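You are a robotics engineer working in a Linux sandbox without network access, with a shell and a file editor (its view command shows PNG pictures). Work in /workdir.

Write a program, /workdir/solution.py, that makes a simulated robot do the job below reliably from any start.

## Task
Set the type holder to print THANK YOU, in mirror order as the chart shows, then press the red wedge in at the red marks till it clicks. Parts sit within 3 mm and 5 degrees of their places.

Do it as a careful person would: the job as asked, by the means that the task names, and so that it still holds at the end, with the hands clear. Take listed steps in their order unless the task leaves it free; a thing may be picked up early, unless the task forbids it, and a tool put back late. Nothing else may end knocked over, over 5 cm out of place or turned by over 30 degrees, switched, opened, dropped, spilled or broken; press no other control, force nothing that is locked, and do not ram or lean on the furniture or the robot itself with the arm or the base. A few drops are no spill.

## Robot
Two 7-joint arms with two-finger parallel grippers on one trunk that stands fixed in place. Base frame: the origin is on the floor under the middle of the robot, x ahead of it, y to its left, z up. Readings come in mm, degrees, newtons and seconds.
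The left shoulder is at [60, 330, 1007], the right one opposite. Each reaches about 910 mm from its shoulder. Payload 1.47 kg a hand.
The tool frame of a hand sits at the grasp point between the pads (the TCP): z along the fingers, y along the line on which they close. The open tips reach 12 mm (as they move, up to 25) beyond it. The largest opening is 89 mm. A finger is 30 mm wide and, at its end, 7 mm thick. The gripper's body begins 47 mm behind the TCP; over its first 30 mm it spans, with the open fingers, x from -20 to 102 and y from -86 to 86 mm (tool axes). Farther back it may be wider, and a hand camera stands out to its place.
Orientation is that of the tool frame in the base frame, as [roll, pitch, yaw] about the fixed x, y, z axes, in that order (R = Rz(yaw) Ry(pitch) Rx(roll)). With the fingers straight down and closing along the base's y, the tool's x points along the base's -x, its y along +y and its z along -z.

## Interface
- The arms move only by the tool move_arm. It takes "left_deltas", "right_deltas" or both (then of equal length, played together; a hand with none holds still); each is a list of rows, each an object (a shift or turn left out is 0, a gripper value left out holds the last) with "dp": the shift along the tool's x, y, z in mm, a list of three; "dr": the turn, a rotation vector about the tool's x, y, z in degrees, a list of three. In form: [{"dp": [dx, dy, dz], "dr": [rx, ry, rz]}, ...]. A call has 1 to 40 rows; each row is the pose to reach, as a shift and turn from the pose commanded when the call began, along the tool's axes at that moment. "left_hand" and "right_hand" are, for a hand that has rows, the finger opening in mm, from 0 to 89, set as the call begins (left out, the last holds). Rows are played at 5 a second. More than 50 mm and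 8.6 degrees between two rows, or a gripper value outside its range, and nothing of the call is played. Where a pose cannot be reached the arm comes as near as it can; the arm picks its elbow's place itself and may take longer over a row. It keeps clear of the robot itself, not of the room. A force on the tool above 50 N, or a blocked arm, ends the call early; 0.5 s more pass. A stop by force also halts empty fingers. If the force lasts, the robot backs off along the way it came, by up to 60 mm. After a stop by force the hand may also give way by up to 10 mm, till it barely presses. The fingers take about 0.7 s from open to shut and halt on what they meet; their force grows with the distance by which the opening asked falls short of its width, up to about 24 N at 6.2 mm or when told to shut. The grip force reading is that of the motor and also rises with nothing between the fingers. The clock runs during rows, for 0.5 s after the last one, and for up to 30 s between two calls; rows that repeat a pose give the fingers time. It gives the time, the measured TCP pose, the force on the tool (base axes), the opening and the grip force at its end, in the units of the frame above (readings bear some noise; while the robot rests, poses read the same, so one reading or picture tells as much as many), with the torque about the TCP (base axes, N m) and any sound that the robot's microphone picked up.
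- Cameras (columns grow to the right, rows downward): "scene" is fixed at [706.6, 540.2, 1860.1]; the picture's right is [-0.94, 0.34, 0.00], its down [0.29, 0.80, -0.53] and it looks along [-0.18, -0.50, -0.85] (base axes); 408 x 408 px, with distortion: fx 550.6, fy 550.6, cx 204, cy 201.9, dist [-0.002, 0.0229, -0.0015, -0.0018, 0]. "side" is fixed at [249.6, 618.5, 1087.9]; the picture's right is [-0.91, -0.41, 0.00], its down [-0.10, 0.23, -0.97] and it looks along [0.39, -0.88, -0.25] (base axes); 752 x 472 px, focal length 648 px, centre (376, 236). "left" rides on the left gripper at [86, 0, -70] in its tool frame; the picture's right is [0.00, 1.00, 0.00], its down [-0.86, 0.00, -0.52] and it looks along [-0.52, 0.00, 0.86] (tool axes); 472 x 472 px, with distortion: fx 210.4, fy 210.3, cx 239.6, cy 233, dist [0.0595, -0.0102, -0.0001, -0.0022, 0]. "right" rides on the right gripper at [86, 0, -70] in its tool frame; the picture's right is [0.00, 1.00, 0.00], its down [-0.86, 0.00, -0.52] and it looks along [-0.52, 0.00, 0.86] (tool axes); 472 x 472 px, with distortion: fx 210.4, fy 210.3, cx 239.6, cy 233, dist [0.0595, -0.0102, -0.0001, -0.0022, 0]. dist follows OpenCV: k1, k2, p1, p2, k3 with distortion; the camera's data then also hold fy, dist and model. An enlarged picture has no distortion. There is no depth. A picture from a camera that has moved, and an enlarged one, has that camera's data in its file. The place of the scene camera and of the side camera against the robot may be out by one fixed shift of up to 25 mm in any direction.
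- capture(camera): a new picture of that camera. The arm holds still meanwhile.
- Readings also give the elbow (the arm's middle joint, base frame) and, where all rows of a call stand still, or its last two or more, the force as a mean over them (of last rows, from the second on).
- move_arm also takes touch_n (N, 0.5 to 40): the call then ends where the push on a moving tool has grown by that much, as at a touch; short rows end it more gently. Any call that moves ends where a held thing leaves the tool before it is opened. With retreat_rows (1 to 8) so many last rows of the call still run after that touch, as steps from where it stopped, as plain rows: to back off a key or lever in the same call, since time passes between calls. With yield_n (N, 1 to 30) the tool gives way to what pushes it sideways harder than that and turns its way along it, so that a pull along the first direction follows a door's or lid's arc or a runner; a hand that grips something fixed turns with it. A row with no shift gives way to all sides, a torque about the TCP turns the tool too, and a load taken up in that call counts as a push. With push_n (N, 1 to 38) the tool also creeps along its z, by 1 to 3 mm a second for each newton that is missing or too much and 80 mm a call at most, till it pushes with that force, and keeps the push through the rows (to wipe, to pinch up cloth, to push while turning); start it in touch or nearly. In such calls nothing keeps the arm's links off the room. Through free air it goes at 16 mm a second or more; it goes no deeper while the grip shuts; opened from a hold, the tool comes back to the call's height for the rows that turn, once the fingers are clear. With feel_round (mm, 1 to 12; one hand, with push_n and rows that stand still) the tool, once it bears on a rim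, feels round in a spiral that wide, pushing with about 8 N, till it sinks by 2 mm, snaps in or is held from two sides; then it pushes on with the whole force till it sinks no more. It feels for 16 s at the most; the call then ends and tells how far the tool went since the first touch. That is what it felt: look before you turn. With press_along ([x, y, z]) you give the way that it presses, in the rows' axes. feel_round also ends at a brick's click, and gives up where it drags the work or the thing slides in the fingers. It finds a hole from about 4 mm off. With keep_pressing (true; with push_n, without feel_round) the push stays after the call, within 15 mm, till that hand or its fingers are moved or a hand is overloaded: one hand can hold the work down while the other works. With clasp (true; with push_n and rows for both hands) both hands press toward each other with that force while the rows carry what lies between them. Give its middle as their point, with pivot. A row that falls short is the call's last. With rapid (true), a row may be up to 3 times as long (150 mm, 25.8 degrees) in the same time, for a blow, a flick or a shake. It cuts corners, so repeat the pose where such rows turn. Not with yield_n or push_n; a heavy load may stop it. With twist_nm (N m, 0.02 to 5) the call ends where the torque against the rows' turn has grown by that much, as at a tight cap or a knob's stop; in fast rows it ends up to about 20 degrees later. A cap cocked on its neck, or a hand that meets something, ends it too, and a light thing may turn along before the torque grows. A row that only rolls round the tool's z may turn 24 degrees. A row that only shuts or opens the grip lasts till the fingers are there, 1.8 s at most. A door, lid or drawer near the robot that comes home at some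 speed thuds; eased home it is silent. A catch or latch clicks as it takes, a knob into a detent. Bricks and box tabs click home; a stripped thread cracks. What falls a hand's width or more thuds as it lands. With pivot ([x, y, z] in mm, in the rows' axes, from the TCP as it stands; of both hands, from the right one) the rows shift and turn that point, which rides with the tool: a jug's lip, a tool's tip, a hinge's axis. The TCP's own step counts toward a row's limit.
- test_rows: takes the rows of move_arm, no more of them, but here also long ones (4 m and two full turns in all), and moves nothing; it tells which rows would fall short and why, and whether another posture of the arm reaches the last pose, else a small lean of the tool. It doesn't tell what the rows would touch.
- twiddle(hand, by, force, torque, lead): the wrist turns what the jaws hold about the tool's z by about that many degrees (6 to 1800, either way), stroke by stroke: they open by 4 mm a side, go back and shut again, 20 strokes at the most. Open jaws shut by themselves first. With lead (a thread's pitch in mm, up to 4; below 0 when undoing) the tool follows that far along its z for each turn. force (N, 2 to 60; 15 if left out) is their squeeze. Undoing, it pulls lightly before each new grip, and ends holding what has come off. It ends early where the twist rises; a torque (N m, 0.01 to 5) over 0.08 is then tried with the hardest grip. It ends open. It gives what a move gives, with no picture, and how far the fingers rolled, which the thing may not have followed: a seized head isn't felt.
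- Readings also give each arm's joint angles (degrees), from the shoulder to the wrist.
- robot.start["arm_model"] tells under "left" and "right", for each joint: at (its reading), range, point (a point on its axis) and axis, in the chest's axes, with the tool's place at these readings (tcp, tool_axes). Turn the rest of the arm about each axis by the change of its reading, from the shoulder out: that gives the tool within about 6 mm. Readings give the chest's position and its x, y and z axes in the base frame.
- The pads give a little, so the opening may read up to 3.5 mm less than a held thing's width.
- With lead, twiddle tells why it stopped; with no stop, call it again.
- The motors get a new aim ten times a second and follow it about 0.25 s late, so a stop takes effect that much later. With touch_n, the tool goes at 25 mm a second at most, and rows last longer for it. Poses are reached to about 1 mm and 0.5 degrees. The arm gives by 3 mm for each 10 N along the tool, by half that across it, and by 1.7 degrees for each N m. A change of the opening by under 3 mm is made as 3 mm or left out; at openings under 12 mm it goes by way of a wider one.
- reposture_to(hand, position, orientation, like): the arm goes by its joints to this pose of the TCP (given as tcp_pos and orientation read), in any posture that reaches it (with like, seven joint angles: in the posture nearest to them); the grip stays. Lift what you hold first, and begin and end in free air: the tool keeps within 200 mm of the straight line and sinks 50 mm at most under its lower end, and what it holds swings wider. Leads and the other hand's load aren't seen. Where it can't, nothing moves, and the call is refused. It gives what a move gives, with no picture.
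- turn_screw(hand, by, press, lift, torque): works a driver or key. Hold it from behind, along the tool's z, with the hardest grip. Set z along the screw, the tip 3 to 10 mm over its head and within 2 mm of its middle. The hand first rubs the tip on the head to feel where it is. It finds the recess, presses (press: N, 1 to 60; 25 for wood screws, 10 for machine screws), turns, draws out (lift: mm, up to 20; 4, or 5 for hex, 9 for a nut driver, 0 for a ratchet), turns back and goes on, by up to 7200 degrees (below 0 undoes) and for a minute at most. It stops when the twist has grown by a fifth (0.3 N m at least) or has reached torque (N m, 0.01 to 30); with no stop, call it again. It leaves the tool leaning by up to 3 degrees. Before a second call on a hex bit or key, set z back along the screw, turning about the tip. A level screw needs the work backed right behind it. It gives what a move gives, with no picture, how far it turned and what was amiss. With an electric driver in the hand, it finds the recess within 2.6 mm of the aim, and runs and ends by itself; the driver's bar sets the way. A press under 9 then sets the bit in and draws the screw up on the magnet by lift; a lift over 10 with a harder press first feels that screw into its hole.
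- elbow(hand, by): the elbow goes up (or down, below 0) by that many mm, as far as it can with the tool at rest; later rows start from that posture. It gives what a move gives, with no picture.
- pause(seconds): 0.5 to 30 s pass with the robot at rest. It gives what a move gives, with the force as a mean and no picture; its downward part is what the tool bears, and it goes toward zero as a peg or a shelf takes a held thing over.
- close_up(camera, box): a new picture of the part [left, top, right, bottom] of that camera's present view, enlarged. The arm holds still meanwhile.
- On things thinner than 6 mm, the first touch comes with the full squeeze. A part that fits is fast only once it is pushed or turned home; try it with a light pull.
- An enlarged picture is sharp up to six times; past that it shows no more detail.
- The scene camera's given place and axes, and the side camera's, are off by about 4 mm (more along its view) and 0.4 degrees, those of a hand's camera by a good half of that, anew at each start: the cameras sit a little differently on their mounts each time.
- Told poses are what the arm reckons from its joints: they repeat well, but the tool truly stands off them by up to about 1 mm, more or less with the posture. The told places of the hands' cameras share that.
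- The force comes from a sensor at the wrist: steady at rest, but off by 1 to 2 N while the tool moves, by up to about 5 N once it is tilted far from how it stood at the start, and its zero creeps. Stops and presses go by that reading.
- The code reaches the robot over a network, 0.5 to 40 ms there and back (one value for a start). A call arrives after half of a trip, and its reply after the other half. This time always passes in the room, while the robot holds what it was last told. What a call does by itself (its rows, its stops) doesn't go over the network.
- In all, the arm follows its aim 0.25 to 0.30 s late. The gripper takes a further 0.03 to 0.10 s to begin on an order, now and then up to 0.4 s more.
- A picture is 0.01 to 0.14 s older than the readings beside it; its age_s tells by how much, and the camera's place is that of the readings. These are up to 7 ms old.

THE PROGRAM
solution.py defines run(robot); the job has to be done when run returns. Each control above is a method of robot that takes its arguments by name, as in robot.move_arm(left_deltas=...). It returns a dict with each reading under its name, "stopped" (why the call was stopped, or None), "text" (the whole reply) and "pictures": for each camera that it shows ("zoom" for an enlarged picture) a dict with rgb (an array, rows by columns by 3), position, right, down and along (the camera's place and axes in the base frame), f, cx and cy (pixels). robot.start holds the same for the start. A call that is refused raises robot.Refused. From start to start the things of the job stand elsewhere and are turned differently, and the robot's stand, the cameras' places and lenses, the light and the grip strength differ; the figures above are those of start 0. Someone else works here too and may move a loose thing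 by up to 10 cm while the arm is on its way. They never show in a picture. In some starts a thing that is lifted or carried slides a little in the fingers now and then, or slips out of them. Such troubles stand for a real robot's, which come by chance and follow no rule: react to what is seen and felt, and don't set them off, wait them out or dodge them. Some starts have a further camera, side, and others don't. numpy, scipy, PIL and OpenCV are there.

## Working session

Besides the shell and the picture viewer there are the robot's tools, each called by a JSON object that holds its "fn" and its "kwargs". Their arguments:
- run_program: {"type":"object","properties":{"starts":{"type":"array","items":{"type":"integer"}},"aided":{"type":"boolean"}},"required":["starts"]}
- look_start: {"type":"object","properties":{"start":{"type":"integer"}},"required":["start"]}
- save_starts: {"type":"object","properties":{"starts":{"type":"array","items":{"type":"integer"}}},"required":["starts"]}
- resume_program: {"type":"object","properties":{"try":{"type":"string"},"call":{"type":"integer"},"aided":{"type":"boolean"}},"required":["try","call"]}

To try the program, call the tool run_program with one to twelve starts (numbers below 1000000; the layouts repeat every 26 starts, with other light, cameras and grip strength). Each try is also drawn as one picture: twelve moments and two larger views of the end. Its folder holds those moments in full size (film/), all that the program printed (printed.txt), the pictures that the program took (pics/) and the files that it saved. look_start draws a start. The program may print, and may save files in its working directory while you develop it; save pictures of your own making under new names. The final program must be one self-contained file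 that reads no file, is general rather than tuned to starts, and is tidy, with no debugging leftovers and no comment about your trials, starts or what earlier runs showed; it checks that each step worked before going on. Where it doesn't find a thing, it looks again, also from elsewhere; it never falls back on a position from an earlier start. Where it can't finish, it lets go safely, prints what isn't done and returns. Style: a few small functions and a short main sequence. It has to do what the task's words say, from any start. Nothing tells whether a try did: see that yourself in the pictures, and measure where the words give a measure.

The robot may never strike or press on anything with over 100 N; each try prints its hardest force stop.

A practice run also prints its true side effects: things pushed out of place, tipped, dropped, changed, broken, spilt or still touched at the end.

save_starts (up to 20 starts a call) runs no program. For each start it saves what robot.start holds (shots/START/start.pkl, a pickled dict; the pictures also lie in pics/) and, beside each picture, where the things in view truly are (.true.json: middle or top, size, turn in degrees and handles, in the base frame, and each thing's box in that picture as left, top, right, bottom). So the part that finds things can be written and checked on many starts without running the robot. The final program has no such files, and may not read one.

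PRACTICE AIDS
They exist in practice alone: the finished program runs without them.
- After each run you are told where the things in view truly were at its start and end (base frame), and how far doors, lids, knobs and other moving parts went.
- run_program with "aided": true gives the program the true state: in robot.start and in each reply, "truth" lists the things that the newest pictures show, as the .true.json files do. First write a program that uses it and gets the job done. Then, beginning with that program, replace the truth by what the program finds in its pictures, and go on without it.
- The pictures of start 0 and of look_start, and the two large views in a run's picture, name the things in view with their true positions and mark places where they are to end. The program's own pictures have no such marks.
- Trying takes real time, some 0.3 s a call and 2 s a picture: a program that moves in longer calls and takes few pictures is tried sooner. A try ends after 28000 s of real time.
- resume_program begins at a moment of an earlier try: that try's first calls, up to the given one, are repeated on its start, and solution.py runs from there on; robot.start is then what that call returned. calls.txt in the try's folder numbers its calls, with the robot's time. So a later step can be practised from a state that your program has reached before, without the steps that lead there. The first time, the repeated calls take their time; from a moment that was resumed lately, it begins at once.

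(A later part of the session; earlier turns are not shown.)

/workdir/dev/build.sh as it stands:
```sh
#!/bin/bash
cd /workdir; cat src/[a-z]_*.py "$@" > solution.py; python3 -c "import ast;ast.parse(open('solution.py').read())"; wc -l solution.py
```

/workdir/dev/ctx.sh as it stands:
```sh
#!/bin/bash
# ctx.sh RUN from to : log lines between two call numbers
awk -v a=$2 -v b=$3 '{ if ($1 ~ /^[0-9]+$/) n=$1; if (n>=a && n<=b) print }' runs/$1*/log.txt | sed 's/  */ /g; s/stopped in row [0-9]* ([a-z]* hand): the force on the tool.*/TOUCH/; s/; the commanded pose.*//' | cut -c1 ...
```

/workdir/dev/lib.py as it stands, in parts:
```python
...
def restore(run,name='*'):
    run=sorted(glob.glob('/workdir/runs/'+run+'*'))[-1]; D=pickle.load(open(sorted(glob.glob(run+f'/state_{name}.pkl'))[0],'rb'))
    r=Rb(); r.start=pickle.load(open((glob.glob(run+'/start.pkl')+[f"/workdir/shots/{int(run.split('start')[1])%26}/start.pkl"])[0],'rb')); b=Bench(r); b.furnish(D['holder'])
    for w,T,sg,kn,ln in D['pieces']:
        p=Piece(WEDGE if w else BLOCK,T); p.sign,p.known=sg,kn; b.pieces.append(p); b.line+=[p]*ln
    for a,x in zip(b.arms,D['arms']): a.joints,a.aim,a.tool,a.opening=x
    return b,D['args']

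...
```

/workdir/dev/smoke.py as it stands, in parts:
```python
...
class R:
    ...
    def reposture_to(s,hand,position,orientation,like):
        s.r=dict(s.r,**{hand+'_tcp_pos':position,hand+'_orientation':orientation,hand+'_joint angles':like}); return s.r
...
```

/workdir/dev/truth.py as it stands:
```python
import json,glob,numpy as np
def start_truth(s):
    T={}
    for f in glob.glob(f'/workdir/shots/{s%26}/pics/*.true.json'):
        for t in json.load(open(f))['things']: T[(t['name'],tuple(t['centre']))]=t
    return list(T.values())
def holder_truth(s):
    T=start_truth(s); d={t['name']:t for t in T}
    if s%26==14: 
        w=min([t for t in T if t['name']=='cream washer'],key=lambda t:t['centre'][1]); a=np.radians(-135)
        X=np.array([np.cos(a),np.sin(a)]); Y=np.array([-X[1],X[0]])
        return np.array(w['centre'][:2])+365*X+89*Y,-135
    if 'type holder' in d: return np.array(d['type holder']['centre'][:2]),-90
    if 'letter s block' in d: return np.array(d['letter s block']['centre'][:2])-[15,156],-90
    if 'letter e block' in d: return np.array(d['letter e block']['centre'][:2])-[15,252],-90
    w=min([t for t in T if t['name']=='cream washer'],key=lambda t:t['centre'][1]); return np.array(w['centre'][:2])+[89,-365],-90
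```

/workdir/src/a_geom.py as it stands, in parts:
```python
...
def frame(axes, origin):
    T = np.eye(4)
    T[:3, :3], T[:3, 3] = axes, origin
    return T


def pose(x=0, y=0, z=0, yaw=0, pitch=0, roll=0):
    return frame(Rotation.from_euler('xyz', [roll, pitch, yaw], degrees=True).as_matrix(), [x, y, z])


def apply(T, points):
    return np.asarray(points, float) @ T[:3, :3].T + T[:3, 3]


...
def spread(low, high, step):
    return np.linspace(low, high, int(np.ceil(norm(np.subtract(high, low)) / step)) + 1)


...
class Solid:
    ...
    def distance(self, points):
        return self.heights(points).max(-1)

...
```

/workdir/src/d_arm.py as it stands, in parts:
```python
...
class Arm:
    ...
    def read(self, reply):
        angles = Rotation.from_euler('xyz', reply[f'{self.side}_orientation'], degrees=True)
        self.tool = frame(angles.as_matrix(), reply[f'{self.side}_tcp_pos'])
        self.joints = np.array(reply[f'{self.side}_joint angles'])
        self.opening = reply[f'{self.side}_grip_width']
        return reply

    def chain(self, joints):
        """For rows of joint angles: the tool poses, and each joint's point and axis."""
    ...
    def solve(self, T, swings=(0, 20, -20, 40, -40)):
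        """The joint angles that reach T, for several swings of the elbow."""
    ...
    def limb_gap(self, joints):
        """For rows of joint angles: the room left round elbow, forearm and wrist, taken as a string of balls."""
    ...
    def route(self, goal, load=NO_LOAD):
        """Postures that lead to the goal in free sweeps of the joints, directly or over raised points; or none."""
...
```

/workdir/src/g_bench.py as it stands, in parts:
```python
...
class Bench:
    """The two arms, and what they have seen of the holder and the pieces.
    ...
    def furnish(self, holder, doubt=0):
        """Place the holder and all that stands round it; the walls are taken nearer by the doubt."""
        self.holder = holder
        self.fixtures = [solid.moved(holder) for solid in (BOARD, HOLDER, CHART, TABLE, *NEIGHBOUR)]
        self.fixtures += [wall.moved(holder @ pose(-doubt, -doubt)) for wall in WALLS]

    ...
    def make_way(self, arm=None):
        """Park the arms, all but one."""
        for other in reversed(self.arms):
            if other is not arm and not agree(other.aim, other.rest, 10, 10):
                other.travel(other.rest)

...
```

```bash
cd /workdir && sed -n 205,216p runs/025_start51/calls.txt | cut -c1-400; grep -n "SURVEY" runs/025_start48/log.txt; grep -n "SET U" -A8 runs/025_start48/log.txt | cut -c1-200; cat dev/lib.py; cat dev/why.py
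```

```text
205 287.3 s close_up
206 287.4 s close_up
207 288.7 s move_arm
208 291.4 s move_arm
209 293.2 s move_arm
210 295.4 s move_arm
211 296.7 s reposture_to
212 298.5 s reposture_to
213 300.9 s reposture_to
214 302.4 s reposture_to
215 304.5 s reposture_to
216 306.3 s reposture_to
60:SURVEY [('flower', True, [43, -60]), ('heart', True, [253, -49]), ('flower', True, [163, -47]), ('wedge', True, [36, -112]), ('H', True, [310, -82]), ('N', True, [86, -112]), ('O', False, [344, 15]), ('U', True, [-226, -118]), ('A', True, [-183, -87]), ('T', True, [-76, -73]), ('K', True, [-237, -43]), ('S', True, [-156, 15]), ('E', True, [-253, 16]), ('Y', True, [-225, 139]), ('R', True, [-156, 70])]
112:108 SET U [-69.8  -0.1   3.5] y0.2 t0.0 want -70.0 time 142.6
113-109   gl r [ -69.9 -105.4   70.2] y90.2 t24.8d e [0.  0.2 0.2] F [ 0.7  0.3 -0.5] w 60.0   
114-109 !! work_on no camera can be brought to bear on a place
115->> O: no camera can be brought to bear on a place
116-109 !! work_on no camera can be brought to bear on a place
117->> O: no camera can be brought to bear on a place
118-109 !! work_on no camera can be brought to bear on a place
119->> O: no camera can be brought to bear on a place
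120-109 !! work_on no camera can be brought to bear on a place
import sys,time,glob,pickle,json; sys.path.insert(0,'/workdir/dev')
from truth import *
exec(''.join(open(f).read() for f in sorted(glob.glob('/workdir/src/[a-z]_*.py'))))
np.set_printoptions(precision=2,suppress=True,linewidth=170)
def load(run):
    D=pickle.load(open(glob.glob(f'/workdir/runs/{run}')[-1]+'/data.pkl','rb'))
    for l in D['log']: l['pic']['rgb']=cv2.imdecode(l['pic']['rgb'],1)
    return D
def view_of(l):
    v=View(l['pic'],np.eye(4) if l['tool'] is None else l['tool']@l['lens']@inv(l['tool'])); v.rgb=l['pic']['rgb']; return v
def draw(v,pts,col=(0,255,0),im=None,r=1):
    im=v.rgb.copy() if im is None else im
    for u in v.pixels(pts):
        if abs(u).max()<5000: cv2.circle(im,tuple(np.round(u*16).astype(int).tolist()),int(r*16),col,-1,cv2.LINE_AA,4)
    return im
def label(im,t,y=14,s=0.45):
    cv2.putText(im,str(t),(2,y),0,s,(0,0,0),3); cv2.putText(im,str(t),(2,y),0,s,(255,255,255),1); return im
def sheet(ims,cols,size=None,out='/workdir/v/a.png',texts=None):
    if size: ims=[cv2.resize(i,(size,size*i.shape[0]//i.shape[1]),interpolation=cv2.INTER_AREA) for i in ims]
    if texts: ims=[label(i.copy(),t,12,0.38) for i,t in zip(ims,texts)]
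    ims=list(ims)
    while len(ims)%cols: ims.append(ims[0]*0)
    cv2.imwrite(out,np.vstack([np.hstack(ims[i:i+cols]) for i in range(0,len(ims),cols)])[...,::-1])
def true_holder(s):
    H,A=holder_truth(s) if s%26!=17 else (np.array([681,-105]),-90)
    if s%26==14: H=np.array([443,-520])
    return pose(*H,773,yaw=A)
STARTS=(58,85,117,144,160,197,224,252,283)
def true_pose(s,name,c):
    t=min([t for t in start_truth(s) if t['name']==name],key=lambda t:norm(np.subtract(t['centre'],c)))
    return t,pose(*t['centre'][:2],t['foot_top_z'][0]+13.5,yaw=t['yaw'])
def things(D):
    return {(t['name'],tuple(t['centre'])):t for l in D['log'] for t in (l['truth'] or []) if 'block' in t['name'] or 'wedge' in t['name']}
def true_pose(D,key):
    t=things(D)[key]
    return t,pose(*t['centre'][:2],t['foot_top_z'][0]+13.5,yaw=t['yaw'])

class Rb: pass
def restore(run,name='*'):
    run=sorted(glob.glob('/workdir/runs/'+run+'*'))[-1]; D=pickle.load(open(sorted(glob.glob(run+f'/state_{name}.pkl'))[0],'rb'))
    r=Rb(); r.start=pickle.load(open((glob.glob(run+'/start.pkl')+[f"/workdir/shots/{int(run.split('start')[1])%26}/start.pkl"])[0],'rb')); b=Bench(r); b.furnish(D['holder'])
    for w,T,sg,kn,ln in D['pieces']:
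        p=Piece(WEDGE if w else BLOCK,T); p.sign,p.known=sg,kn; b.pieces.append(p); b.line+=[p]*ln
    for a,x in zip(b.arms,D['arms']): a.joints,a.aim,a.tool,a.opening=x
    return b,D['args']

def run_dir(run): return sorted(glob.glob('/workdir/runs/'+run+'*'))[-1]
def zooms(run):
    run=run_dir(run)
    return dict(zip([int(l.split()[0]) for l in open(run+'/calls.txt') if 'close_up' in l],sorted(glob.glob(run+'/pics/*_zoom.png'))))
def zoom(run,n):
    f=zooms(run)[n]; p=json.load(open(f[:-4]+'.json')); p['rgb']=cv2.imread(f)[...,::-1].copy(); return p
def rec_view(run,n):
    rec=pickle.load(open(run_dir(run)+'/rec.pkl','rb')); r=[r for r in rec if r[0]==n][-1]
    p=zoom(run,n); v=View(p); v.rgb=p['rgb']; v.axes,v.eye,v.focal,v.centre=r[-4:]; return v,r
exec(open('/workdir/dev/lib.py').read())
b,a=restore(sys.argv[1],sys.argv[2]); p=min(b.pieces,key=lambda p:norm(p.pose-a[0])); T=p.pose; solids=b.solids(without=p)
print((inv(b.holder)@T)[:3,3],yaw_of(inv(b.holder)@T))
keys=list(itertools.product(range(3), GRASP_ANGLES, (0, 180), b.arms))
for k,(arm,gr) in zip(keys,all_ways(b,p.shape)):
    tool=T@gr[0]
    if not points_down(tool,0.35): continue
    js=[arm.solve(u@tool) for u in (np.eye(4),HOVER)]
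    if not len(js[0]): continue
    g=[round(arm.limb_gap(j).max()) if len(j) else None for j in js]
    room=max(finger_room(p.shape,x,T,solids) for x in gr)
    print(k[:3],arm.side[0],'z',(inv(b.holder)@tool)[:3,2].round(1),'limb',g,'room %.1f'%room)
```

View /workdir/runs/025_start54/film.png

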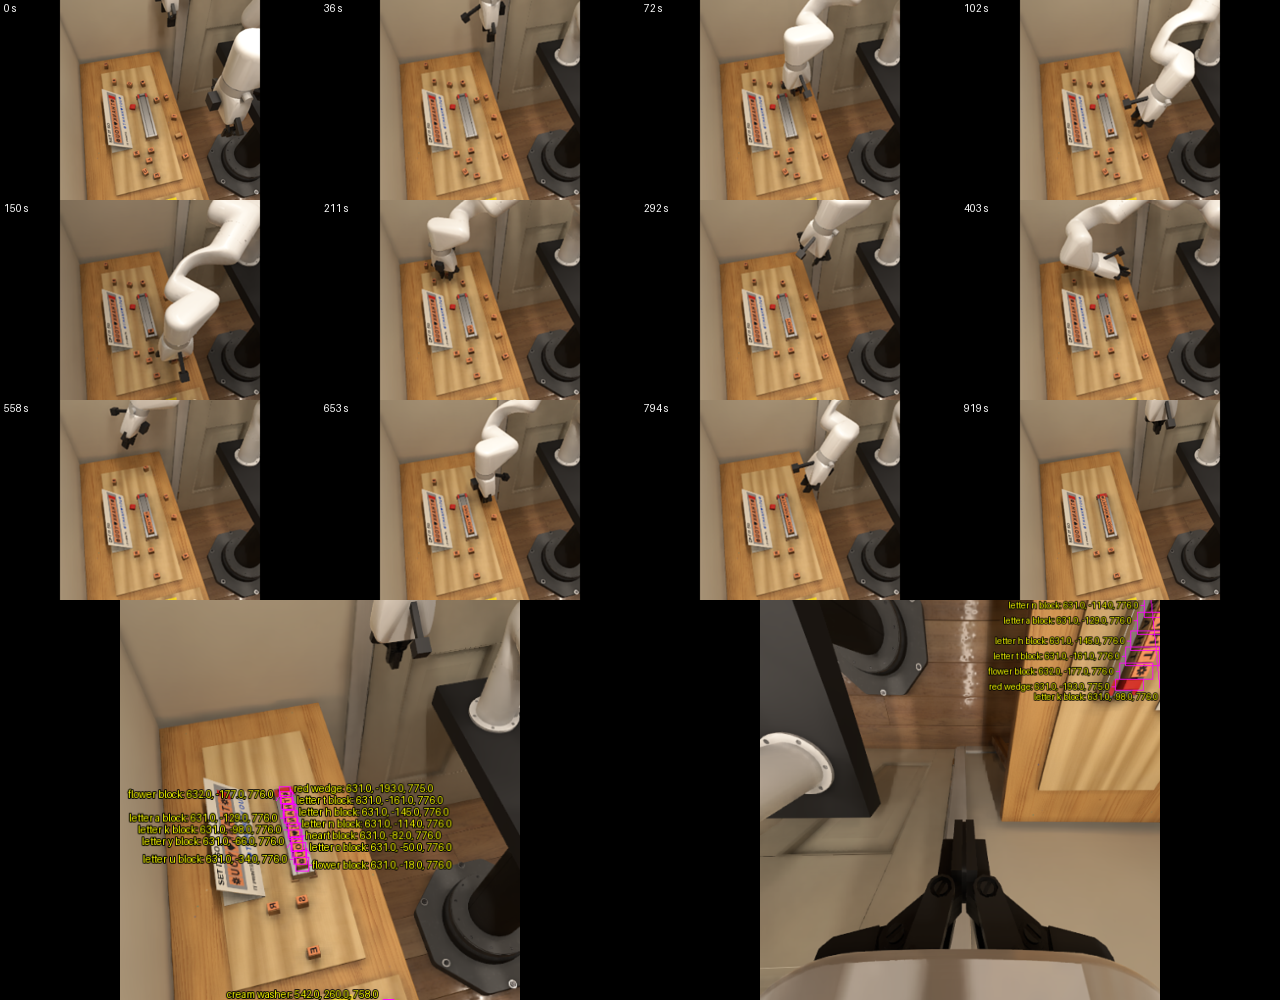

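```bash
cd /workdir && bash dev/ctx.sh 025_start54 300 335 | grep -v ">>" | cut -c1-200; ls runs/025_start54 | head -40; ls runs/025_start54/film; cat > /tmp/a.py <<'E'
exec(open('/workdir/dev/lib.py').read())
for n in ('281_travel','285_travel','289_travel','296_travel'):
    b,a=restore('025_start54',n); arm=b.arms[0]
    j=arm.joints[None]; tools,pivots,axes=arm.chain(j); H=inv(b.holder)
    print(n,j,'gap',arm.limb_gap(j),'elbow',apply(H,pivots[0,3]),'wrist',apply(H,pivots[0,5]),'tool',apply(H,tools[0,:3,3]))
    outward = np.sign(arm.pivots[0, 1]) * axes
    elbow, wrist, flange = pivots[:, 3], pivots[:, 5], tools[:, :3, 3] - 160 * tools[:, :3, 2]
    balls = [(elbow, 62), (elbow + 75 * outward[:, 3], 62), (wrist, 48), (wrist + 62 * outward[:, 5], 47),
                 (flange, 50), (flange - 50 * tools[:, :3, 2], 44), (flange - 95 * tools[:, :3, 2], 46),
                 (0.3 * elbow + 0.7 * wrist + 55 * outward[:, 5], 52), (0.6 * elbow + 0.4 * wrist, 75)]
    for c,r in balls: print('   ',apply(H,c[0]),np.array([s.distance(c[0])-r for s in b.fixtures]).round())
print(arm.limits)
E
python3 /tmp/a.py
```

```text
300 !! travel stopped (right hand): the arm was blocked
300 !! work_on stopped (right hand): the arm was blocked
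301 gl r [ 115.8 -108.8 69.3] y-112.0 t43.5d e [ 0.2 -0. -0.7] F [-2.2 0.3 1.1] w 16.1 
302 !! travel stopped (right hand): the arm was blocked
302 !! work_on stopped (right hand): the arm was blocked
303 gl r [ 115.9 -107.9 70.1] y-113.3 t42.6d e [0.3 0.3 0.1] F [-2.1 0.2 1.2] w 16.1 
304 !! travel stopped (right hand): the arm was blocked (forearm on something outside)
304 !! work_on stopped (right hand): the arm was blocked (forearm on something outside)
305 !! travel stopped (right hand): the arm was blocked
305 !! work_on stopped (right hand): the arm was blocked
306 gl r [125.4 -93.7 70.3] y-132.4 t33.3d e [ 0.4 -0.3 0.3] F [-1.4 -0.3 0.7] w 16.1 
307 tr r [170. -31.7 47.2] y90.1 t34.8d [ 5 57 -1 56 4 102 4] 
308 gl r [169.9 -31.8 47.2] y90.1 t34.8d e [-0.1 0.1 -0. ] F [-1.5 0.8 1.1] w 16.1 
309 grasp_seen 0.81 n 102 d [-0.3 -1.7 -1. ] [ 5.6 -0. 0. ]
310 gl r [170.9 -28.2 27.1] y89.8 t40.5d e [0.6 0.2 0.8] F [-2. 1. 1.] w 16.1 
311 gl r [170.4 -28.3 10.3] y89.9 t40.6d e [0.1 0.1 0. ] F [-1.7 0.6 1.2] w 16.1 3 
312 gl r [170.6 -28.2 6.7] y89.9 t40.6d e [0.3 0.2 8.4] F [-1.9 0.5 2.1] w 16.1 2 TOUCH
313 gl r [170.6 -28.2 6.7] y89.9 t40.6d e [0. 0. 0.] F [-1.9 0.5 1.4] w 24.7 
314 gl r [170.4 -31.1 69.9] y89.9 t40.6d e [-0.2 -2.9 -0.1] F [-1.3 0.8 0.7] w 24.7 
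316 tr r [ 170.4 -120.3 196.2] y89.9 t0.1d [-32 -4 38 120 3 63 5] 
317 gl r [ 170.3 -120.3 196.3] y89.9 t0.1d e [ 0.3 -0.3 0.3] F [0.3 0.3 0.2] w 60.0 
319 fit B 0.18 [ 164.2 -180.1 -22.1] y51.6 t90.0
320 fit B 0.16 [ 172.8 -182.8 -22.1] y141.0 t90.0
321 fit B 0.71 [170.7 -49.9 -10.6] y-179.5 t0.0
 read K True
323 fit B 0 [ 174.5 -145.8 -8. ] y90.0 t0.0
324 fit B 0.15 [ 186.8 -163.6 -19.5] y-163.2 t0.0d
325 tr r [ 161. -200.6 196.3] y90.0 t0.1d [-12 -19 20 135 7 63 4] 
326 gl r [ 161.1 -200.4 196.1] y90.0 t0.0d e [ 0.2 -0.1 0.1] F [0. 0.5 0.4] w 60.0 
328 PLAN K [170.7 -49.9 -10.6] y-179.5 t0.0 -> [-6. 0. 3.5] y-0.0 t0.0 right grasp [ 9.2 0. 24. ] [ 0. 0. -1.]
329 gl r [ 161.2 -200.4 196.2] y90.0 t0.0d e [ 0.3 -0.1 0.2] F [-0.1 0.6 0.5] w 30.7 
330 tr r [161.7 -49.9 73.4] y0.6 t0.2d [ 6 19 1 114 0 47 96] 
331 gl r [161.9 -50.2 72.9] y0.6 t0.1d e [ 0.4 -0.2 -0.5] F [-0.1 0.3 0.6] w 30.7 
332 fit B 0.79 [169.7 -49.5 -10.6] y179.7 t0.0
334 gl r [160.1 -49.6 46. ] y-0.2 t0.1d e [-0.4 -0.1 0.6] F [0. 0.3 0.3] w 30.7 
335 gl r [160.5 -49.5 13.2] y-0.2 t0.1d e [-0. -0. -0.2] F [-0.1 -0.1 0.2] w 30.7 4 
calls.txt
film
film.png
log.txt
pics
printed.txt
rec.pkl
solution.py
start.pkl
state_137_work_on.pkl
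state_259_work_on.pkl
state_281_travel.pkl
state_281_work_on.pkl
state_283_travel.pkl
state_283_work_on.pkl
state_285_travel.pkl
state_285_work_on.pkl
state_287_travel.pkl
state_287_work_on.pkl
state_289_travel.pkl
state_289_work_on.pkl
state_290_travel.pkl
state_290_work_on.pkl
state_292_travel.pkl
state_292_work_on.pkl
state_294_travel.pkl
state_294_work_on.pkl
state_296_travel.pkl
state_296_work_on.pkl
state_298_travel.pkl
state_298_work_on.pkl
state_300_travel.pkl
state_300_work_on.pkl
state_302_travel.pkl
state_302_work_on.pkl
state_304_travel.pkl
state_304_work_on.pkl
state_305_travel.pkl
state_305_work_on.pkl
state_376_work_on.pkl
00_0s.png
01_36s.png
02_72s.png
03_102s.png
04_150s.png
05_211s.png
06_292s.png
07_403s.png
08_558s.png
09_653s.png
10_794s.png
11_919s.png
281_travel [[ -10.4   55.3   22.5   66.1   -3.4  109.1 -159.4]] gap [-11.44] elbow [ 253.33 -303.27  361.68] wrist [205.26  31.4  267.04] tool [ 157.18 -104.77   53.  ]
    [ 253.33 -303.27  361.68] [324. 300. 482. 333. 514. 529. 616.  60. 509.]
    [ 324.44 -299.74  338.08] [300. 276. 463. 309. 585. 600. 687. -11. 506.]
    [205.26  31.4  267.04] [243. 219. 190. 252. 480. 495. 582. 122. 189.]
    [264.86  36.16 250.61] [228. 204. 176. 237. 541. 556. 643.  63. 185.]
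    [176.09  15.74 156.52] [131. 107. 122. 140. 449. 464. 551. 149. 202.]
    [182.    53.4  188.88] [169. 145. 124. 178. 461. 476. 563. 149. 171.]
    [187.32  87.3  218.  ] [196. 172. 118. 205. 464. 479. 566. 142. 135.]
    [272.55 -64.78 280.86] [253. 229. 265. 262. 544. 559. 646.  50. 281.]
    [ 234.11 -169.4   323.82] [273. 249. 346. 282. 482. 497. 584.  66. 362.]
285_travel [[ -11.1   52.3   23.2   69.    -1.1  107.4 -156.6]] gap [-12.77] elbow [ 254.64 -310.55  375.75] wrist [203.2   24.08 282.74] tool [ 145.68 -105.75   67.09]
    [ 254.64 -310.55  375.75] [338. 314. 497. 347. 516. 531. 618.  58. 517.]
    [ 325.77 -306.12  352.38] [314. 290. 477. 323. 587. 602. 689. -13. 512.]
    [203.2   24.08 282.74] [259. 235. 206. 268. 478. 493. 580. 124. 196.]
    [262.28  28.33 264.42] [241. 217. 191. 250. 538. 553. 640.  66. 193.]
    [170.05  11.73 172.94] [147. 123. 136. 156. 443. 458. 545. 155. 206.]
    [177.67  48.45 206.01] [186. 162. 139. 195. 457. 472. 559. 153. 176.]
    [184.53  81.49 235.78] [214. 190. 134. 223. 462. 477. 564. 144. 141.]
    [271.04 -72.54 294.39] [266. 242. 280. 275. 542. 557. 644.  52. 289.]
    [ 234.06 -176.7   338.55] [288. 264. 362. 297. 482. 497. 584.  66. 370.]
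289_travel [[ -11.8   50.1   23.6   72.5    0.5  104.5 -154.9]] gap [-14.54] elbow [ 256.32 -316.44  385.79] wrist [201.78  15.74 286.04] tool [ 137.46 -108.04   68.76]
    [ 256.32 -316.44  385.79] [348. 324. 508. 357. 517. 532. 619.  57. 522.]
    [ 327.54 -311.68  362.76] [325. 301. 488. 334. 589. 604. 691. -15. 518.]
    [201.78  15.74 286.04] [262. 238. 215. 271. 477. 492. 579. 125. 204.]
    [260.52  19.4  266.56] [244. 220. 199. 253. 537. 552. 639.  67. 202.]
    [166.13   6.52 176.72] [151. 127. 143. 160. 439. 454. 541. 159. 211.]
    [175.08  42.32 210.45] [190. 166. 147. 199. 454. 469. 556. 156. 182.]
    [183.15  74.54 240.81] [219. 195. 143. 228. 460. 475. 562. 146. 147.]
    [270.25 -80.67 298.69] [271. 247. 288. 280. 541. 556. 643.  53. 297.]
    [ 234.5  -183.57  345.89] [295. 271. 372. 304. 483. 498. 585.  65. 377.]
296_travel [[ -12.9   46.2   24.2   79.1    3.5   97.9 -151. ]] gap [-16.69] elbow [ 258.25 -327.73  403.  ] wrist [197.87  -1.27 288.76] tool [ 121.1  -109.87   67.44]
    [ 258.25 -327.73  403.  ] [365. 341. 528. 374. 519. 534. 621.  55. 534.]
    [ 329.69 -322.29  380.81] [343. 319. 509. 352. 591. 606. 693. -17. 528.]
    [197.87  -1.27 288.76] [265. 241. 229. 274. 473. 488. 575. 129. 221.]
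    [256.03   1.11 267.41] [244. 220. 213. 253. 532. 547. 634.  72. 220.]
    [158.21  -2.85 180.44] [154. 130. 152. 163. 431. 446. 533. 167. 221.]
    [169.8   30.6  215.75] [196. 172. 159. 205. 449. 464. 551. 161. 193.]
    [180.24  60.7  247.54] [226. 202. 157. 235. 457. 472. 559. 149. 161.]
    [267.58 -97.1  304.09] [276. 252. 304. 285. 539. 554. 641.  55. 313.]
    [ 234.1  -197.14  357.3 ] [306. 282. 390. 315. 482. 497. 584.  66. 390.]
[[-175.  175.]
 [-116.  118.]
 [-175.  175.]
 [  -3.  181.]
 [-175.  175.]
 [ -95.  178.]
 [-175.  175.]]
```

```bash
cd /workdir && cat > /tmp/a.py <<'E'
exec(open('/workdir/dev/lib.py').read())
b,a=restore('025_start54','281_travel'); arm=b.arms[0]
j0=np.array([[-6,61,22,57,-8,119,-166.]])
print('273 gap',arm.limb_gap(j0))
goal=a[0]; print(inv(b.holder)@goal)
T=b.holder@pose(159.4,-111.4,55.6)@frame(inv(b.holder[:3,:3])@arm.chain(j0)[0][0][:3,:3],0)
js=arm.solve(T,swings=range(-40,41,10)); print(js,arm.limb_gap(js))
print('goal',arm.solve(goal),arm.limb_gap(arm.solve(goal)))
r=arm.route(goal,a[1]); print(np.array(r))
for p,q in itertools.pairwise(r): print(arm.limb_gap(spread(p,q,10)))
arm.joints=j0[0]; arm.aim=T
r=arm.route(goal,a[1]); print(np.array(r))
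for p,q in itertools.pairwise(r): print(arm.limb_gap(spread(p,q,10)))
E
python3 /tmp/a.py; ls runs/025_start54/pics | sed -n 1,10p; grep -l . runs/025_start54/pics/*.json | head -2 | xargs cat | head -60
```

```text
273 gap [8.09]
[[ -0.     1.     0.   170.  ]
 [  0.82  -0.    -0.57 -31.89]
 [ -0.57   0.    -0.82  47.24]
 [  0.     0.     0.     1.  ]]
[[  24.49   66.25  -40.     54.37   29.27  124.75  168.63]
 [  -4.89   61.12   20.     56.2    -6.91  119.24 -166.9 ]
 [  -9.69   63.2    30.     55.88  -13.06  120.12 -162.65]
 [ -14.03   66.11   40.     55.39  -19.48  121.57 -158.34]] [97.25 11.06 -0.09 -8.22]
goal [[  4.54  56.92   0.    55.31   2.65 102.67   4.27]
 [ -5.5   58.48  20.    55.1  -11.18 103.34  11.46]
 [ 14.53  58.53 -20.    54.86  16.46 104.17  -2.81]
 [-14.33  63.18  40.    54.26 -25.8  106.31  18.63]
 [ 23.22  63.22 -40.    53.83  31.03 107.9   -9.67]] [ 35.27   8.37  68.5   -9.2  105.74]
[[ -10.4    55.3    22.5    66.1    -3.4   109.1  -159.4 ]
 [   4.54   56.92    0.     55.31    2.65  102.67    4.27]]
[-11.44  -8.93  -6.4   -3.84  -1.24   1.38   4.03   6.72   9.43  12.18  14.95  17.76  20.6   23.47  26.37  29.3   32.27  35.27]
[[  -6.     61.     22.     57.     -8.    119.   -166.  ]
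 [   4.54   56.92    0.     55.31    2.65  102.67    4.27]]
[ 8.09  9.48 10.89 12.31 13.74 15.19 16.65 18.12 19.61 21.12 22.64 24.17 25.71 27.27 28.85 30.43 32.03 33.64 35.27]
000_left.json
000_left.png
000_right.json
000_right.png
000_scene.json
000_scene.png
000_side.json
000_side.png
001_zoom.json
001_zoom.png
{"position": [365.4, 99.3, 1096.8], "right": [0.0003, 1.0, 0.0005], "down": [0.8561, -0.0005, 0.517], "along": [0.517, 0.0003, -0.8561], "f": 210.4, "cx": 239.6, "cy": 233.0, "fy": 210.3, "dist": [0.0595, -0.0102, -0.0001, -0.0022, 0], "model": "radial", "age_s": 0.086}{"position": [385.1, -395.6, 1075.7], "right": [0.0011, 1.0, 0.0009], "down": [0.8562, -0.0014, 0.5168], "along": [0.5168, 0.0003, -0.8562], "f": 210.4, "cx": 239.6, "cy": 233.0, "fy": 210.3, "dist": [0.0595, -0.0102, -0.0001, -0.0022, 0], "model": "radial", "age_s": 0.104}
```

```bash
cd /workdir && grep -c "PLAN" runs/02[345]*/log.txt | tr '\n' ' '; for f in runs/02[2345]*/log.txt; do grep -n "!! work_on.*\(left the tool\|slipped\|slid\)" $f | while IFS=: read ln rest; do echo "=== $f $rest" | cut -c1-120; sed -n "$((ln-4)),$((ln-1))p" $f | sed 's/  */ /g' | cut -c1-110; awk -v l=$ln 'NR<l && /PLAN/ {p=$0} END{print p}' $f | cut -c1-130;  awk -v l=$ln 'NR>l && /PLAN/ {print; exit}' $f | cut -c1-130; done; done
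```

```text
runs/023_start27/log.txt:21 runs/023_start28/log.txt:28 runs/023_start31/log.txt:18 runs/023_start32/log.txt:25 runs/023_start33/log.txt:17 runs/023_start34/log.txt:32 runs/023_start35/log.txt:16 runs/023_start55/log.txt:22 runs/024_start36/log.txt:21 runs/024_start37/log.txt:19 runs/024_start38/log.txt:20 runs/024_start39/log.txt:18 runs/024_start40/log.txt:15 runs/024_start41/log.txt:19 runs/024_start42/log.txt:19 runs/024_start43/log.txt:16 runs/025_start44/log.txt:17 runs/025_start45/log.txt:16 runs/025_start46/log.txt:20 runs/025_start47/log.txt:20 runs/025_start48/log.txt:2 runs/025_start49/log.txt:17 runs/025_start50/log.txt:16 runs/025_start51/log.txt:10 runs/025_start52/log.txt:18 runs/025_start54/log.txt:19 runs/025_start60/log.txt:18 === runs/023_start27/log.txt 320 !! work_on stopped (right hand): the held thing left the tool; the commanded pose is no
317 gl r [-89.6 -52.2 10.4] y-155.1 t0.1d e [ 0. -0.1 0. ] F [0.3 0.8 0.2] w 25.0 4 
318 gl r [-89.5 -52.2 10.4] y-155.1 t0.1d e [ 0.1 -0.1 0. ] F [0.4 0.5 0.2] w 16.0 
319 gl r [-89.3 -52.6 70.6] y-155.1 t0.1d e [ 0.3 -0.5 0.2] F [ 0.2 0.7 -0.1] w 16.0 
320 !! travel stopped (right hand): the held thing left the tool; the commanded pose is now the measured one
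309 PLAN A [-84.  -48.3 -10.6] y115.3 t0.0 -> [-160.   -50.   -10.6] y-0.0 t0.0 right grasp [ 0.   4.6 21. ] [ 0. -0. -1.]
330 PLAN A [-145.3  -49.4  -10.6] y22.9 t0.0 -> [26.   0.   3.5] y-0.0 t0.0 right grasp [11.5  0.  24. ] [ 0.  0. -1.]
=== runs/023_start27/log.txt 429 !! work_on stopped (right hand): the held thing left the tool; the commanded pose is no
426 !! work_on stopped in row 10 (right hand): the force on the tool changed by as much as was asked; the comm
>> flower: stopped in row 10 (right hand): the force on the tool changed by as much as was asked; the commande
427 gl r [86.1 0.2 70.7] y180.0 t0.6d e [-0.2 0.3 0.7] F [ 0.5 0.3 -0.1] w 21.8 
429 !! travel stopped (right hand): the held thing left the tool; the commanded pose is now the measured one
409 PLAN flower [253.5  38.3 -10.6] y90.8 t0.0 -> [74.   0.   3.5] y-0.0 t0.0 right grasp [ 9.2  0.  24. ] [ 0.  0. -1.]
439 PLAN flower [198.1 -32.5 -10.6] y179.8 t0.0 -> [74.   0.   3.5] y0.0 t0.0 right grasp [ 9.2  0.  24. ] [ 0.  0. -1.]
=== runs/023_start27/log.txt 507 !! work_on stopped (right hand): the held thing left the tool; the commanded pose is no
504 gl r [157.2 -39.9 13.3] y-35.4 t0.1d e [ 0.4 -0. 0.3] F [ 0.2 -0. -0.3] w 31.2 4 
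505 gl r [157.2 -39.8 13.4] y-35.4 t0.1d e [0.4 0.1 0.4] F [ 0.1 -0.1 0. ] w 21.8 
506 gl r [156.8 -40.4 73.1] y-35.4 t0.1d e [ 0. -0.5 0.1] F [ 0.5 0.2 -0.4] w 21.8 
507 !! travel stopped (right hand): the held thing left the tool; the commanded pose is now the measured one
497 PLAN wedge [167.1 -46.4 -12. ] y145.2 t0.0 -> [88.  0.  2.] y0.0 t0.0 right grasp [11.5  0.  25. ] [ 0.  0. -1.]
516 PLAN wedge [132.3  -5.7 -12. ] y-106.6 t0.0 -> [160. -50. -12.] y0.0 t0.0 right grasp [ 0.  0. 21.] [ 0. -0. -1.]
=== runs/023_start32/log.txt 234 !! work_on stopped in row 6 (right hand): the held thing left the tool; the commanded p
231 gl r [ 199.7 -117.4 28.5] y92.7 t55.1d e [-0. -0.3 0.6] F [ 0.8 1.8 -0.6] w 30.8 
232 gl r [ 199.8 -116.7 -3.7] y92.7 t55.1d e [0.1 0.4 0.4] F [ 0.7 1.8 -0.5] w 30.8 4 
233 gl r [ 199.8 -116.7 -3.7] y92.7 t55.1d e [0.1 0.4 0.4] F [ 0.7 1.7 -0.5] w 22.0 
234 gl r [ 199.4 -117.3 45.9] y92.7 t55.1d e [ -0.3 -0.2 -10. ] F [ 0.4 2. -0.7] w 0.0 stopped in row 6 (right
224 PLAN None [198.4 -98.8 -25.2] y-87.0 t90.0 -> [200.  -50.  -10.6] y-0.0 t0.0 right grasp [-21.1   0.   18.2] [ 0.6  0.  -0.8]
240 PLAN None [198.2 -97.9 -25.2] y-87.2 t90.0 -> [250.  -40.  -10.6] y90.0 t0.0 right grasp [-23.8   0.   16.6] [ 0.8  0.  -0.6]
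=== runs/023_start32/log.txt 323 !! work_on stopped (left hand): the held thing left the tool; the commanded pose is now
318 gl l [-292.6 78.3 1.4] y154.0 t34.9d e [ 0.2 -0.1 -0.3] F [-0. -0.4 -0.6] w 30.8 4 
319 gl l [-292.6 78.3 1.5] y154.0 t34.9d e [ 0.2 -0.1 -0.2] F [-0. -0.5 -0.4] w 22.0 
320 gl l [-292.8 77.9 61.2] y153.9 t34.9d e [-0. -0.5 -0.5] F [-0.1 -0.8 -0.5] w 22.0 
323 !! travel stopped (left hand): the held thing left the tool; the commanded pose is now the measured one
311 PLAN None [-301.9   81.3  -25.2] y157.5 t90.0 -> [-160.   -50.   -16.2] y-0.0 t90.0 left grasp [-26.9   0.  -10.4] [0.8 0.  0.
339 PLAN None [-224.2  -97.3  -25.2] y-89.1 t90.0 -> [-160.   -50.   -10.6] y-0.0 t0.0 left grasp [-21.1   0.   18.2] [ 0.6  0.  -
=== runs/024_start37/log.txt 418 !! work_on stopped (right hand): the held thing left the tool; the commanded pose is no
415 gl r [238. 87.5 13.3] y-144.5 t0.0d e [-0.3 -0.3 -0.1] F [ 0. -0.3 0.1] w 31.2 4 
416 gl r [238. 87.6 13.4] y-144.5 t0.0d e [-0.3 -0.2 -0. ] F [ 0.1 -0.3 0. ] w 22.0 
417 gl r [238.5 87.9 73.4] y-144.6 t0.0d e [ 0.2 0.1 -0. ] F [ 0.2 -0.3 -0.1] w 22.0 
418 !! travel stopped (right hand): the held thing left the tool; the commanded pose is now the measured one
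408 PLAN flower [230.6  83.  -10.6] y34.5 t0.0 -> [74.   0.   3.5] y-0.0 t0.0 right grasp [ 9.2  0.  24. ] [ 0.  0. -1.]
427 PLAN flower [188.8  67.7 -10.6] y23.9 t0.0 -> [74.   0.   3.5] y-0.0 t0.0 right grasp [ 9.2  0.  24. ] [ 0.  0. -1.]
=== runs/024_start38/log.txt 140 !! work_on stopped (right hand): the held thing left the tool; the commanded pose is no
135 gl r [189.3 -40.1 13.2] y179.6 t0.0d e [-0.1 -0.2 -0.2] F [0.1 0.4 0.2] w 30.8 4 
136 gl r [189.3 -40.1 13.3] y179.6 t0.0d e [-0.1 -0.2 -0.1] F [0.1 0.2 0.3] w 21.9 
137 gl r [189.4 -40.1 73.2] y179.6 t0.0d e [ 0. -0.2 -0.2] F [0.1 0.1 0. ] w 21.9 
140 !! travel stopped (right hand): the held thing left the tool; the commanded pose is now the measured one
128 PLAN U [180.2 -39.8 -10.6] y-0.9 t0.0 -> [-70.    0.    3.5] y0.0 t0.0 right grasp [ 9.2  0.  24. ] [ 0.  0. -1.]
151 PLAN None [306.1  -8.7 -25.2] y-53.1 t90.0 -> [250.  -30.  -16.2] y135.0 t90.0 right grasp [-28.    0.   -2.3] [1. 0. 0.]
=== runs/024_start42/log.txt 511 !! work_on stopped (right hand): the held thing left the tool; the commanded pose is no
507 gl r [ 62.5 -139.6 -4.6] y45.9 t55.1d e [ 0.2 -0.3 -0.5] F [ 0.7 -2.5 2.4] w 30.7 4 
508 gl r [ 62.5 -139.6 -4.6] y45.9 t55.1d e [ 0.2 -0.3 -0.5] F [ 0.7 -2.5 2.4] w 22.0 
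509 gl r [ 62.4 -139.8 55.6] y45.9 t55.1d e [ 0.1 -0.5 -0.3] F [ 0.7 -2.6 2.1] w 22.0 
511 !! travel stopped (right hand): the held thing left the tool; the commanded pose is now the measured one
498 PLAN wedge [  78.8 -125.4  -27. ] y-128.2 t90.0 -> [160. -50. -12.] y0.0 t0.0 right grasp [-22.9   0.   20.6] [ 0.6  0.  -0.8]
521 PLAN wedge [139.6 -49.5 -18. ] y-161.6 t90.0 -> [160. -50. -18.] y-135.0 t90.0 right grasp [-21.   0.  -0.] [1. 0. 0.]
=== runs/025_start46/log.txt 444 !! work_on stopped (right hand): the held thing left the tool; the commanded pose is no
440 gl r [279.5 -99.6 4.3] y-109.6 t0.1d e [-0.2 0.1 -0.1] F [ 1. -0.7 0.1] w 31.2 4 
441 gl r [279.5 -99.6 4.3] y-109.6 t0.1d e [-0.2 0.1 -0.1] F [ 1. -0.6 0. ] w 22.1 
442 gl r [279.6 -99.5 64.8] y-109.6 t0.1d e [-0.1 0.3 0.4] F [ 0.4 -0.2 -0.2] w 22.1 
444 !! travel stopped (right hand): the held thing left the tool; the commanded pose is now the measured one
431 PLAN flower [ 276.9 -107.9  -19.6] y70.4 t0.0 -> [74.   0.   3.5] y-0.0 t0.0 right grasp [ 9.2  0.  24. ] [ 0.  0. -1.]
458 PLAN None [135.9 -33.8 -16.2] y-83.6 t90.0 -> [160.  -50.  -10.6] y-0.0 t0.0 right grasp [-21.1   0.   18.2] [ 0.6  0.  -0.8]
=== runs/025_start49/log.txt 62 !! work_on stopped in row 7 (right hand): the held thing left the tool; the commanded po
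59 gl r [ -6.8 -67.2 45.5] y-33.2 t0.1d e [-0. -0. 0.1] F [-0.1 0. -0.1] w 31.2 
60 gl r [ -6.4 -67.2 13.2] y-33.2 t0.1d e [ 0.4 -0. -0.2] F [ 0.2 -0. 0.2] w 31.2 4 
61 gl r [ -6.4 -67.2 13.2] y-33.2 t0.1d e [ 0.4 -0. -0.2] F [0.2 0.2 0.1] w 22.0 
62 gl r [ -6.9 -67.7 73.2] y-33.2 t0.1d e [-0.1 -0.5 -0.2] F [ 0.1 0.1 -0.6] w 0.0 stopped in row 7 (right han
53 PLAN flower [ -6.7 -67.5 -10.6] y146.3 t0.0 -> [-86.   -0.    3.5] y0.0 t0.0 right grasp [-0.  0. 24.] [ 0.  0. -1.]
67 PLAN flower [ -6.8 -68.  -10.6] y146.3 t0.0 -> [-86.   -0.    3.5] y0.0 t0.0 right grasp [-0.  0. 24.] [ 0.  0. -1.]
=== runs/025_start50/log.txt 414 !! work_on stopped (right hand): the held thing left the tool; the commanded pose is no
411 gl r [228.1 -22.2 3.3] y-145.7 t0.2d e [-0.2 -0.6 0.3] F [0.4 0.4 0.1] w 30.8 4 
412 gl r [228.1 -22.2 3.4] y-145.7 t0.2d e [-0.2 -0.6 0.4] F [0.5 0.2 0.1] w 22.1 
413 gl r [228.3 -21.5 63.1] y-145.7 t0.2d e [-0. 0.1 0.1] F [ 0.5 0.7 -0.1] w 22.1 
414 !! travel stopped (right hand): the held thing left the tool; the commanded pose is now the measured one
404 PLAN wedge [228.2 -22.  -18. ] y31.2 t90.0 -> [230. -50. -18.] y180.0 t90.0 right grasp [-21.   0.  -0.] [1. 0. 0.]
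425 PLAN wedge [232.2 -50.9 -18. ] y-142.2 t90.0 -> [230. -50. -12.] y-0.0 t0.0 right grasp [-22.9   0.   20.6] [ 0.6  0.  -0.8]
=== runs/025_start51/log.txt 212 !! work_on stopped (left hand): the held thing left the tool; the commanded pose is now
208 gl l [-170.9 -120.2 -3.9] y72.1 t55.0d e [0.2 0. 0.2] F [-0.2 -0.9 1.1] w 30.8 4 
209 gl l [-170.9 -120.3 -3.9] y72.1 t55.0d e [ 0.2 -0.1 0.2] F [-0.1 -0.8 1.1] w 22.0 
210 gl l [-171.3 -120.4 55.9] y72.1 t55.0d e [-0.2 -0.2 -0. ] F [-0.1 -1. 0.7] w 22.0 
212 !! travel stopped (left hand): the held thing left the tool; the commanded pose is now the measured one
191 PLAN None [-169.2 -103.   -25.2] y-99.4 t90.0 -> [-160.   -50.   -10.6] y-0.0 t0.0 left grasp [-21.1   0.   18.2] [ 0.6  0.  -
310 PLAN None [ -91.8 -151.7  -20.9] y-51.8 t79.0d -> [-160.   -50.   -10.6] y90.0 t0.0 right grasp [-27.5   0.   16.5] [ 0.8  0. 
```

```bash
cd /workdir && cat > dev/x_probe2.py <<'E'


def run(robot):
    np.set_printoptions(precision=0,suppress=True,linewidth=200)
    b=Bench(robot); b.furnish(pose(631,-105,773,yaw=-90)); b.make_way(b.arms[0])
    a=b.arms[0]; f=open('log.txt','w'); t=[0]
    def go(j):
        j=np.array(j,float); T=a.chain(j[None])[0][0]; j0=a.joints
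        try: r=a.read(robot.reposture_to(hand='right',position=T[:3,3].tolist(),like=j.tolist(),orientation=Rotation.from_matrix(T[:3,:3]).as_euler('xyz',degrees=True).tolist()))
        except robot.Refused as e:
            print(j,'REFUSED',str(e)[:150],file=f,flush=True); return False
        print(j,a.joints-j,'dt %.1f'%(r['time']-t[0]),'dj %.0f'%abs(a.joints-j0).max(),r['stopped'],file=f,flush=True); t[0]=r['time']
        return abs(a.joints-j).max()<3
    base=[35,5,0,70,0]
    go([*base,60,0])
    res={}
    for j7 in range(-165,166,30):
        go([*base,80,j7]); last=80
        for j6 in range(95,160,7):
            if not go([*base,j6,j7]): break
            last=j6
        res[j7]=last
        go([*base,80,j7])
    print(res)
    res={}
    base=[35,25,0,110,0]
    for j7 in (-165,-90,0,90,165):
        go([*base,-40,j7]); last=-40
        for j6 in (-70,-80,-89):
            if not go([*base,j6,j7]): break
            last=j6
        res[j7]=last
        go([*base,-40,j7])
    print(res)
E
bash dev/build.sh dev/x_probe2.py
```

```text
1179 solution.py
```

{"fn": "run_program", "kwargs": {"starts": [54]}}

```text
start 54: the program ran to its end; ended at 88 s after 57 calls; force stops 0; side effects: none; picture: runs/026_start54/film.png
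truly, at the start (base frame, mm): flower block middle [574.0, -166.0, 762.0], turned 102.0 degrees; letter u block middle [683.0, 124.0, 762.0], turned -161.0 degrees; letter o block middle [674.0, -276.0, 762.0], turned 59.0 degrees; letter y block middle [661.0, 87.0, 762.0], turned 92.0 degrees; heart block middle [614.0, -270.0, 762.0], turned -167.0 degrees; letter k block middle [526.0, 12.0, 751.0], turned -81.0 degrees; letter n block middle [766.0, -426.0, 753.0], turned -10.0 degrees; letter a block middle [525.0, 100.0, 753.0], turned 100.0 degrees; letter h block middle [528.0, -177.0, 753.0], turned 8.0 degrees; letter t block middle [521.0, -72.0, 753.0], turned -111.0 degrees; flower block middle [739.0, -308.0, 762.0], turned -8.0 degrees; red wedge middle [681.0, -161.0, 755.0], turned -19.0 degrees; cream washer middle [542.0, 260.0, 758.0], turned -90.0 degrees; letter e block middle [646.0, 147.0, 762.0], turned -90.0 degrees; letter s block middle [646.0, 51.0, 762.0], turned -90.0 degrees; cream washer middle [542.0, 320.0, 758.0], turned -90.0 degrees
truly, at the end (base frame, mm): flower block middle [574.0, -166.0, 762.0], turned 102.0 degrees; letter u block middle [683.0, 124.0, 762.0], turned -161.0 degrees; letter o block middle [674.0, -276.0, 762.0], turned 59.0 degrees; letter y block middle [661.0, 87.0, 762.0], turned 92.0 degrees; heart block middle [614.0, -270.0, 762.0], turned -167.0 degrees; letter k block middle [526.0, 12.0, 751.0], turned -81.0 degrees; letter n block middle [766.0, -426.0, 753.0], turned -10.0 degrees; letter a block middle [525.0, 100.0, 753.0], turned 100.0 degrees; letter h block middle [528.0, -177.0, 753.0], turned 8.0 degrees; letter t block middle [521.0, -72.0, 753.0], turned -111.0 degrees; flower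 block middle [739.0, -308.0, 762.0], turned -8.0 degrees; red wedge middle [681.0, -161.0, 755.0], turned -19.0 degrees; spacer strip middle [528.0, 449.0, 758.0], turned -90.0 degrees; cream washer middle [542.0, 320.0, 758.0], turned -90.0 degrees; cream washer middle [542.0, 260.0, 758.0], turned -90.0 degrees; spacer strip middle [572.0, 449.0, 758.0], turned -90.0 degrees
{-165: 80, -135: 80, -105: 80, -75: 80, -45: 80, -15: 80, 15: 80, 45: 80, 75: 80, 105: 80, 135: 80, 165: 80}
{-165: -40, -90: -89, 0: -40, 90: -80, 165: -40}
```

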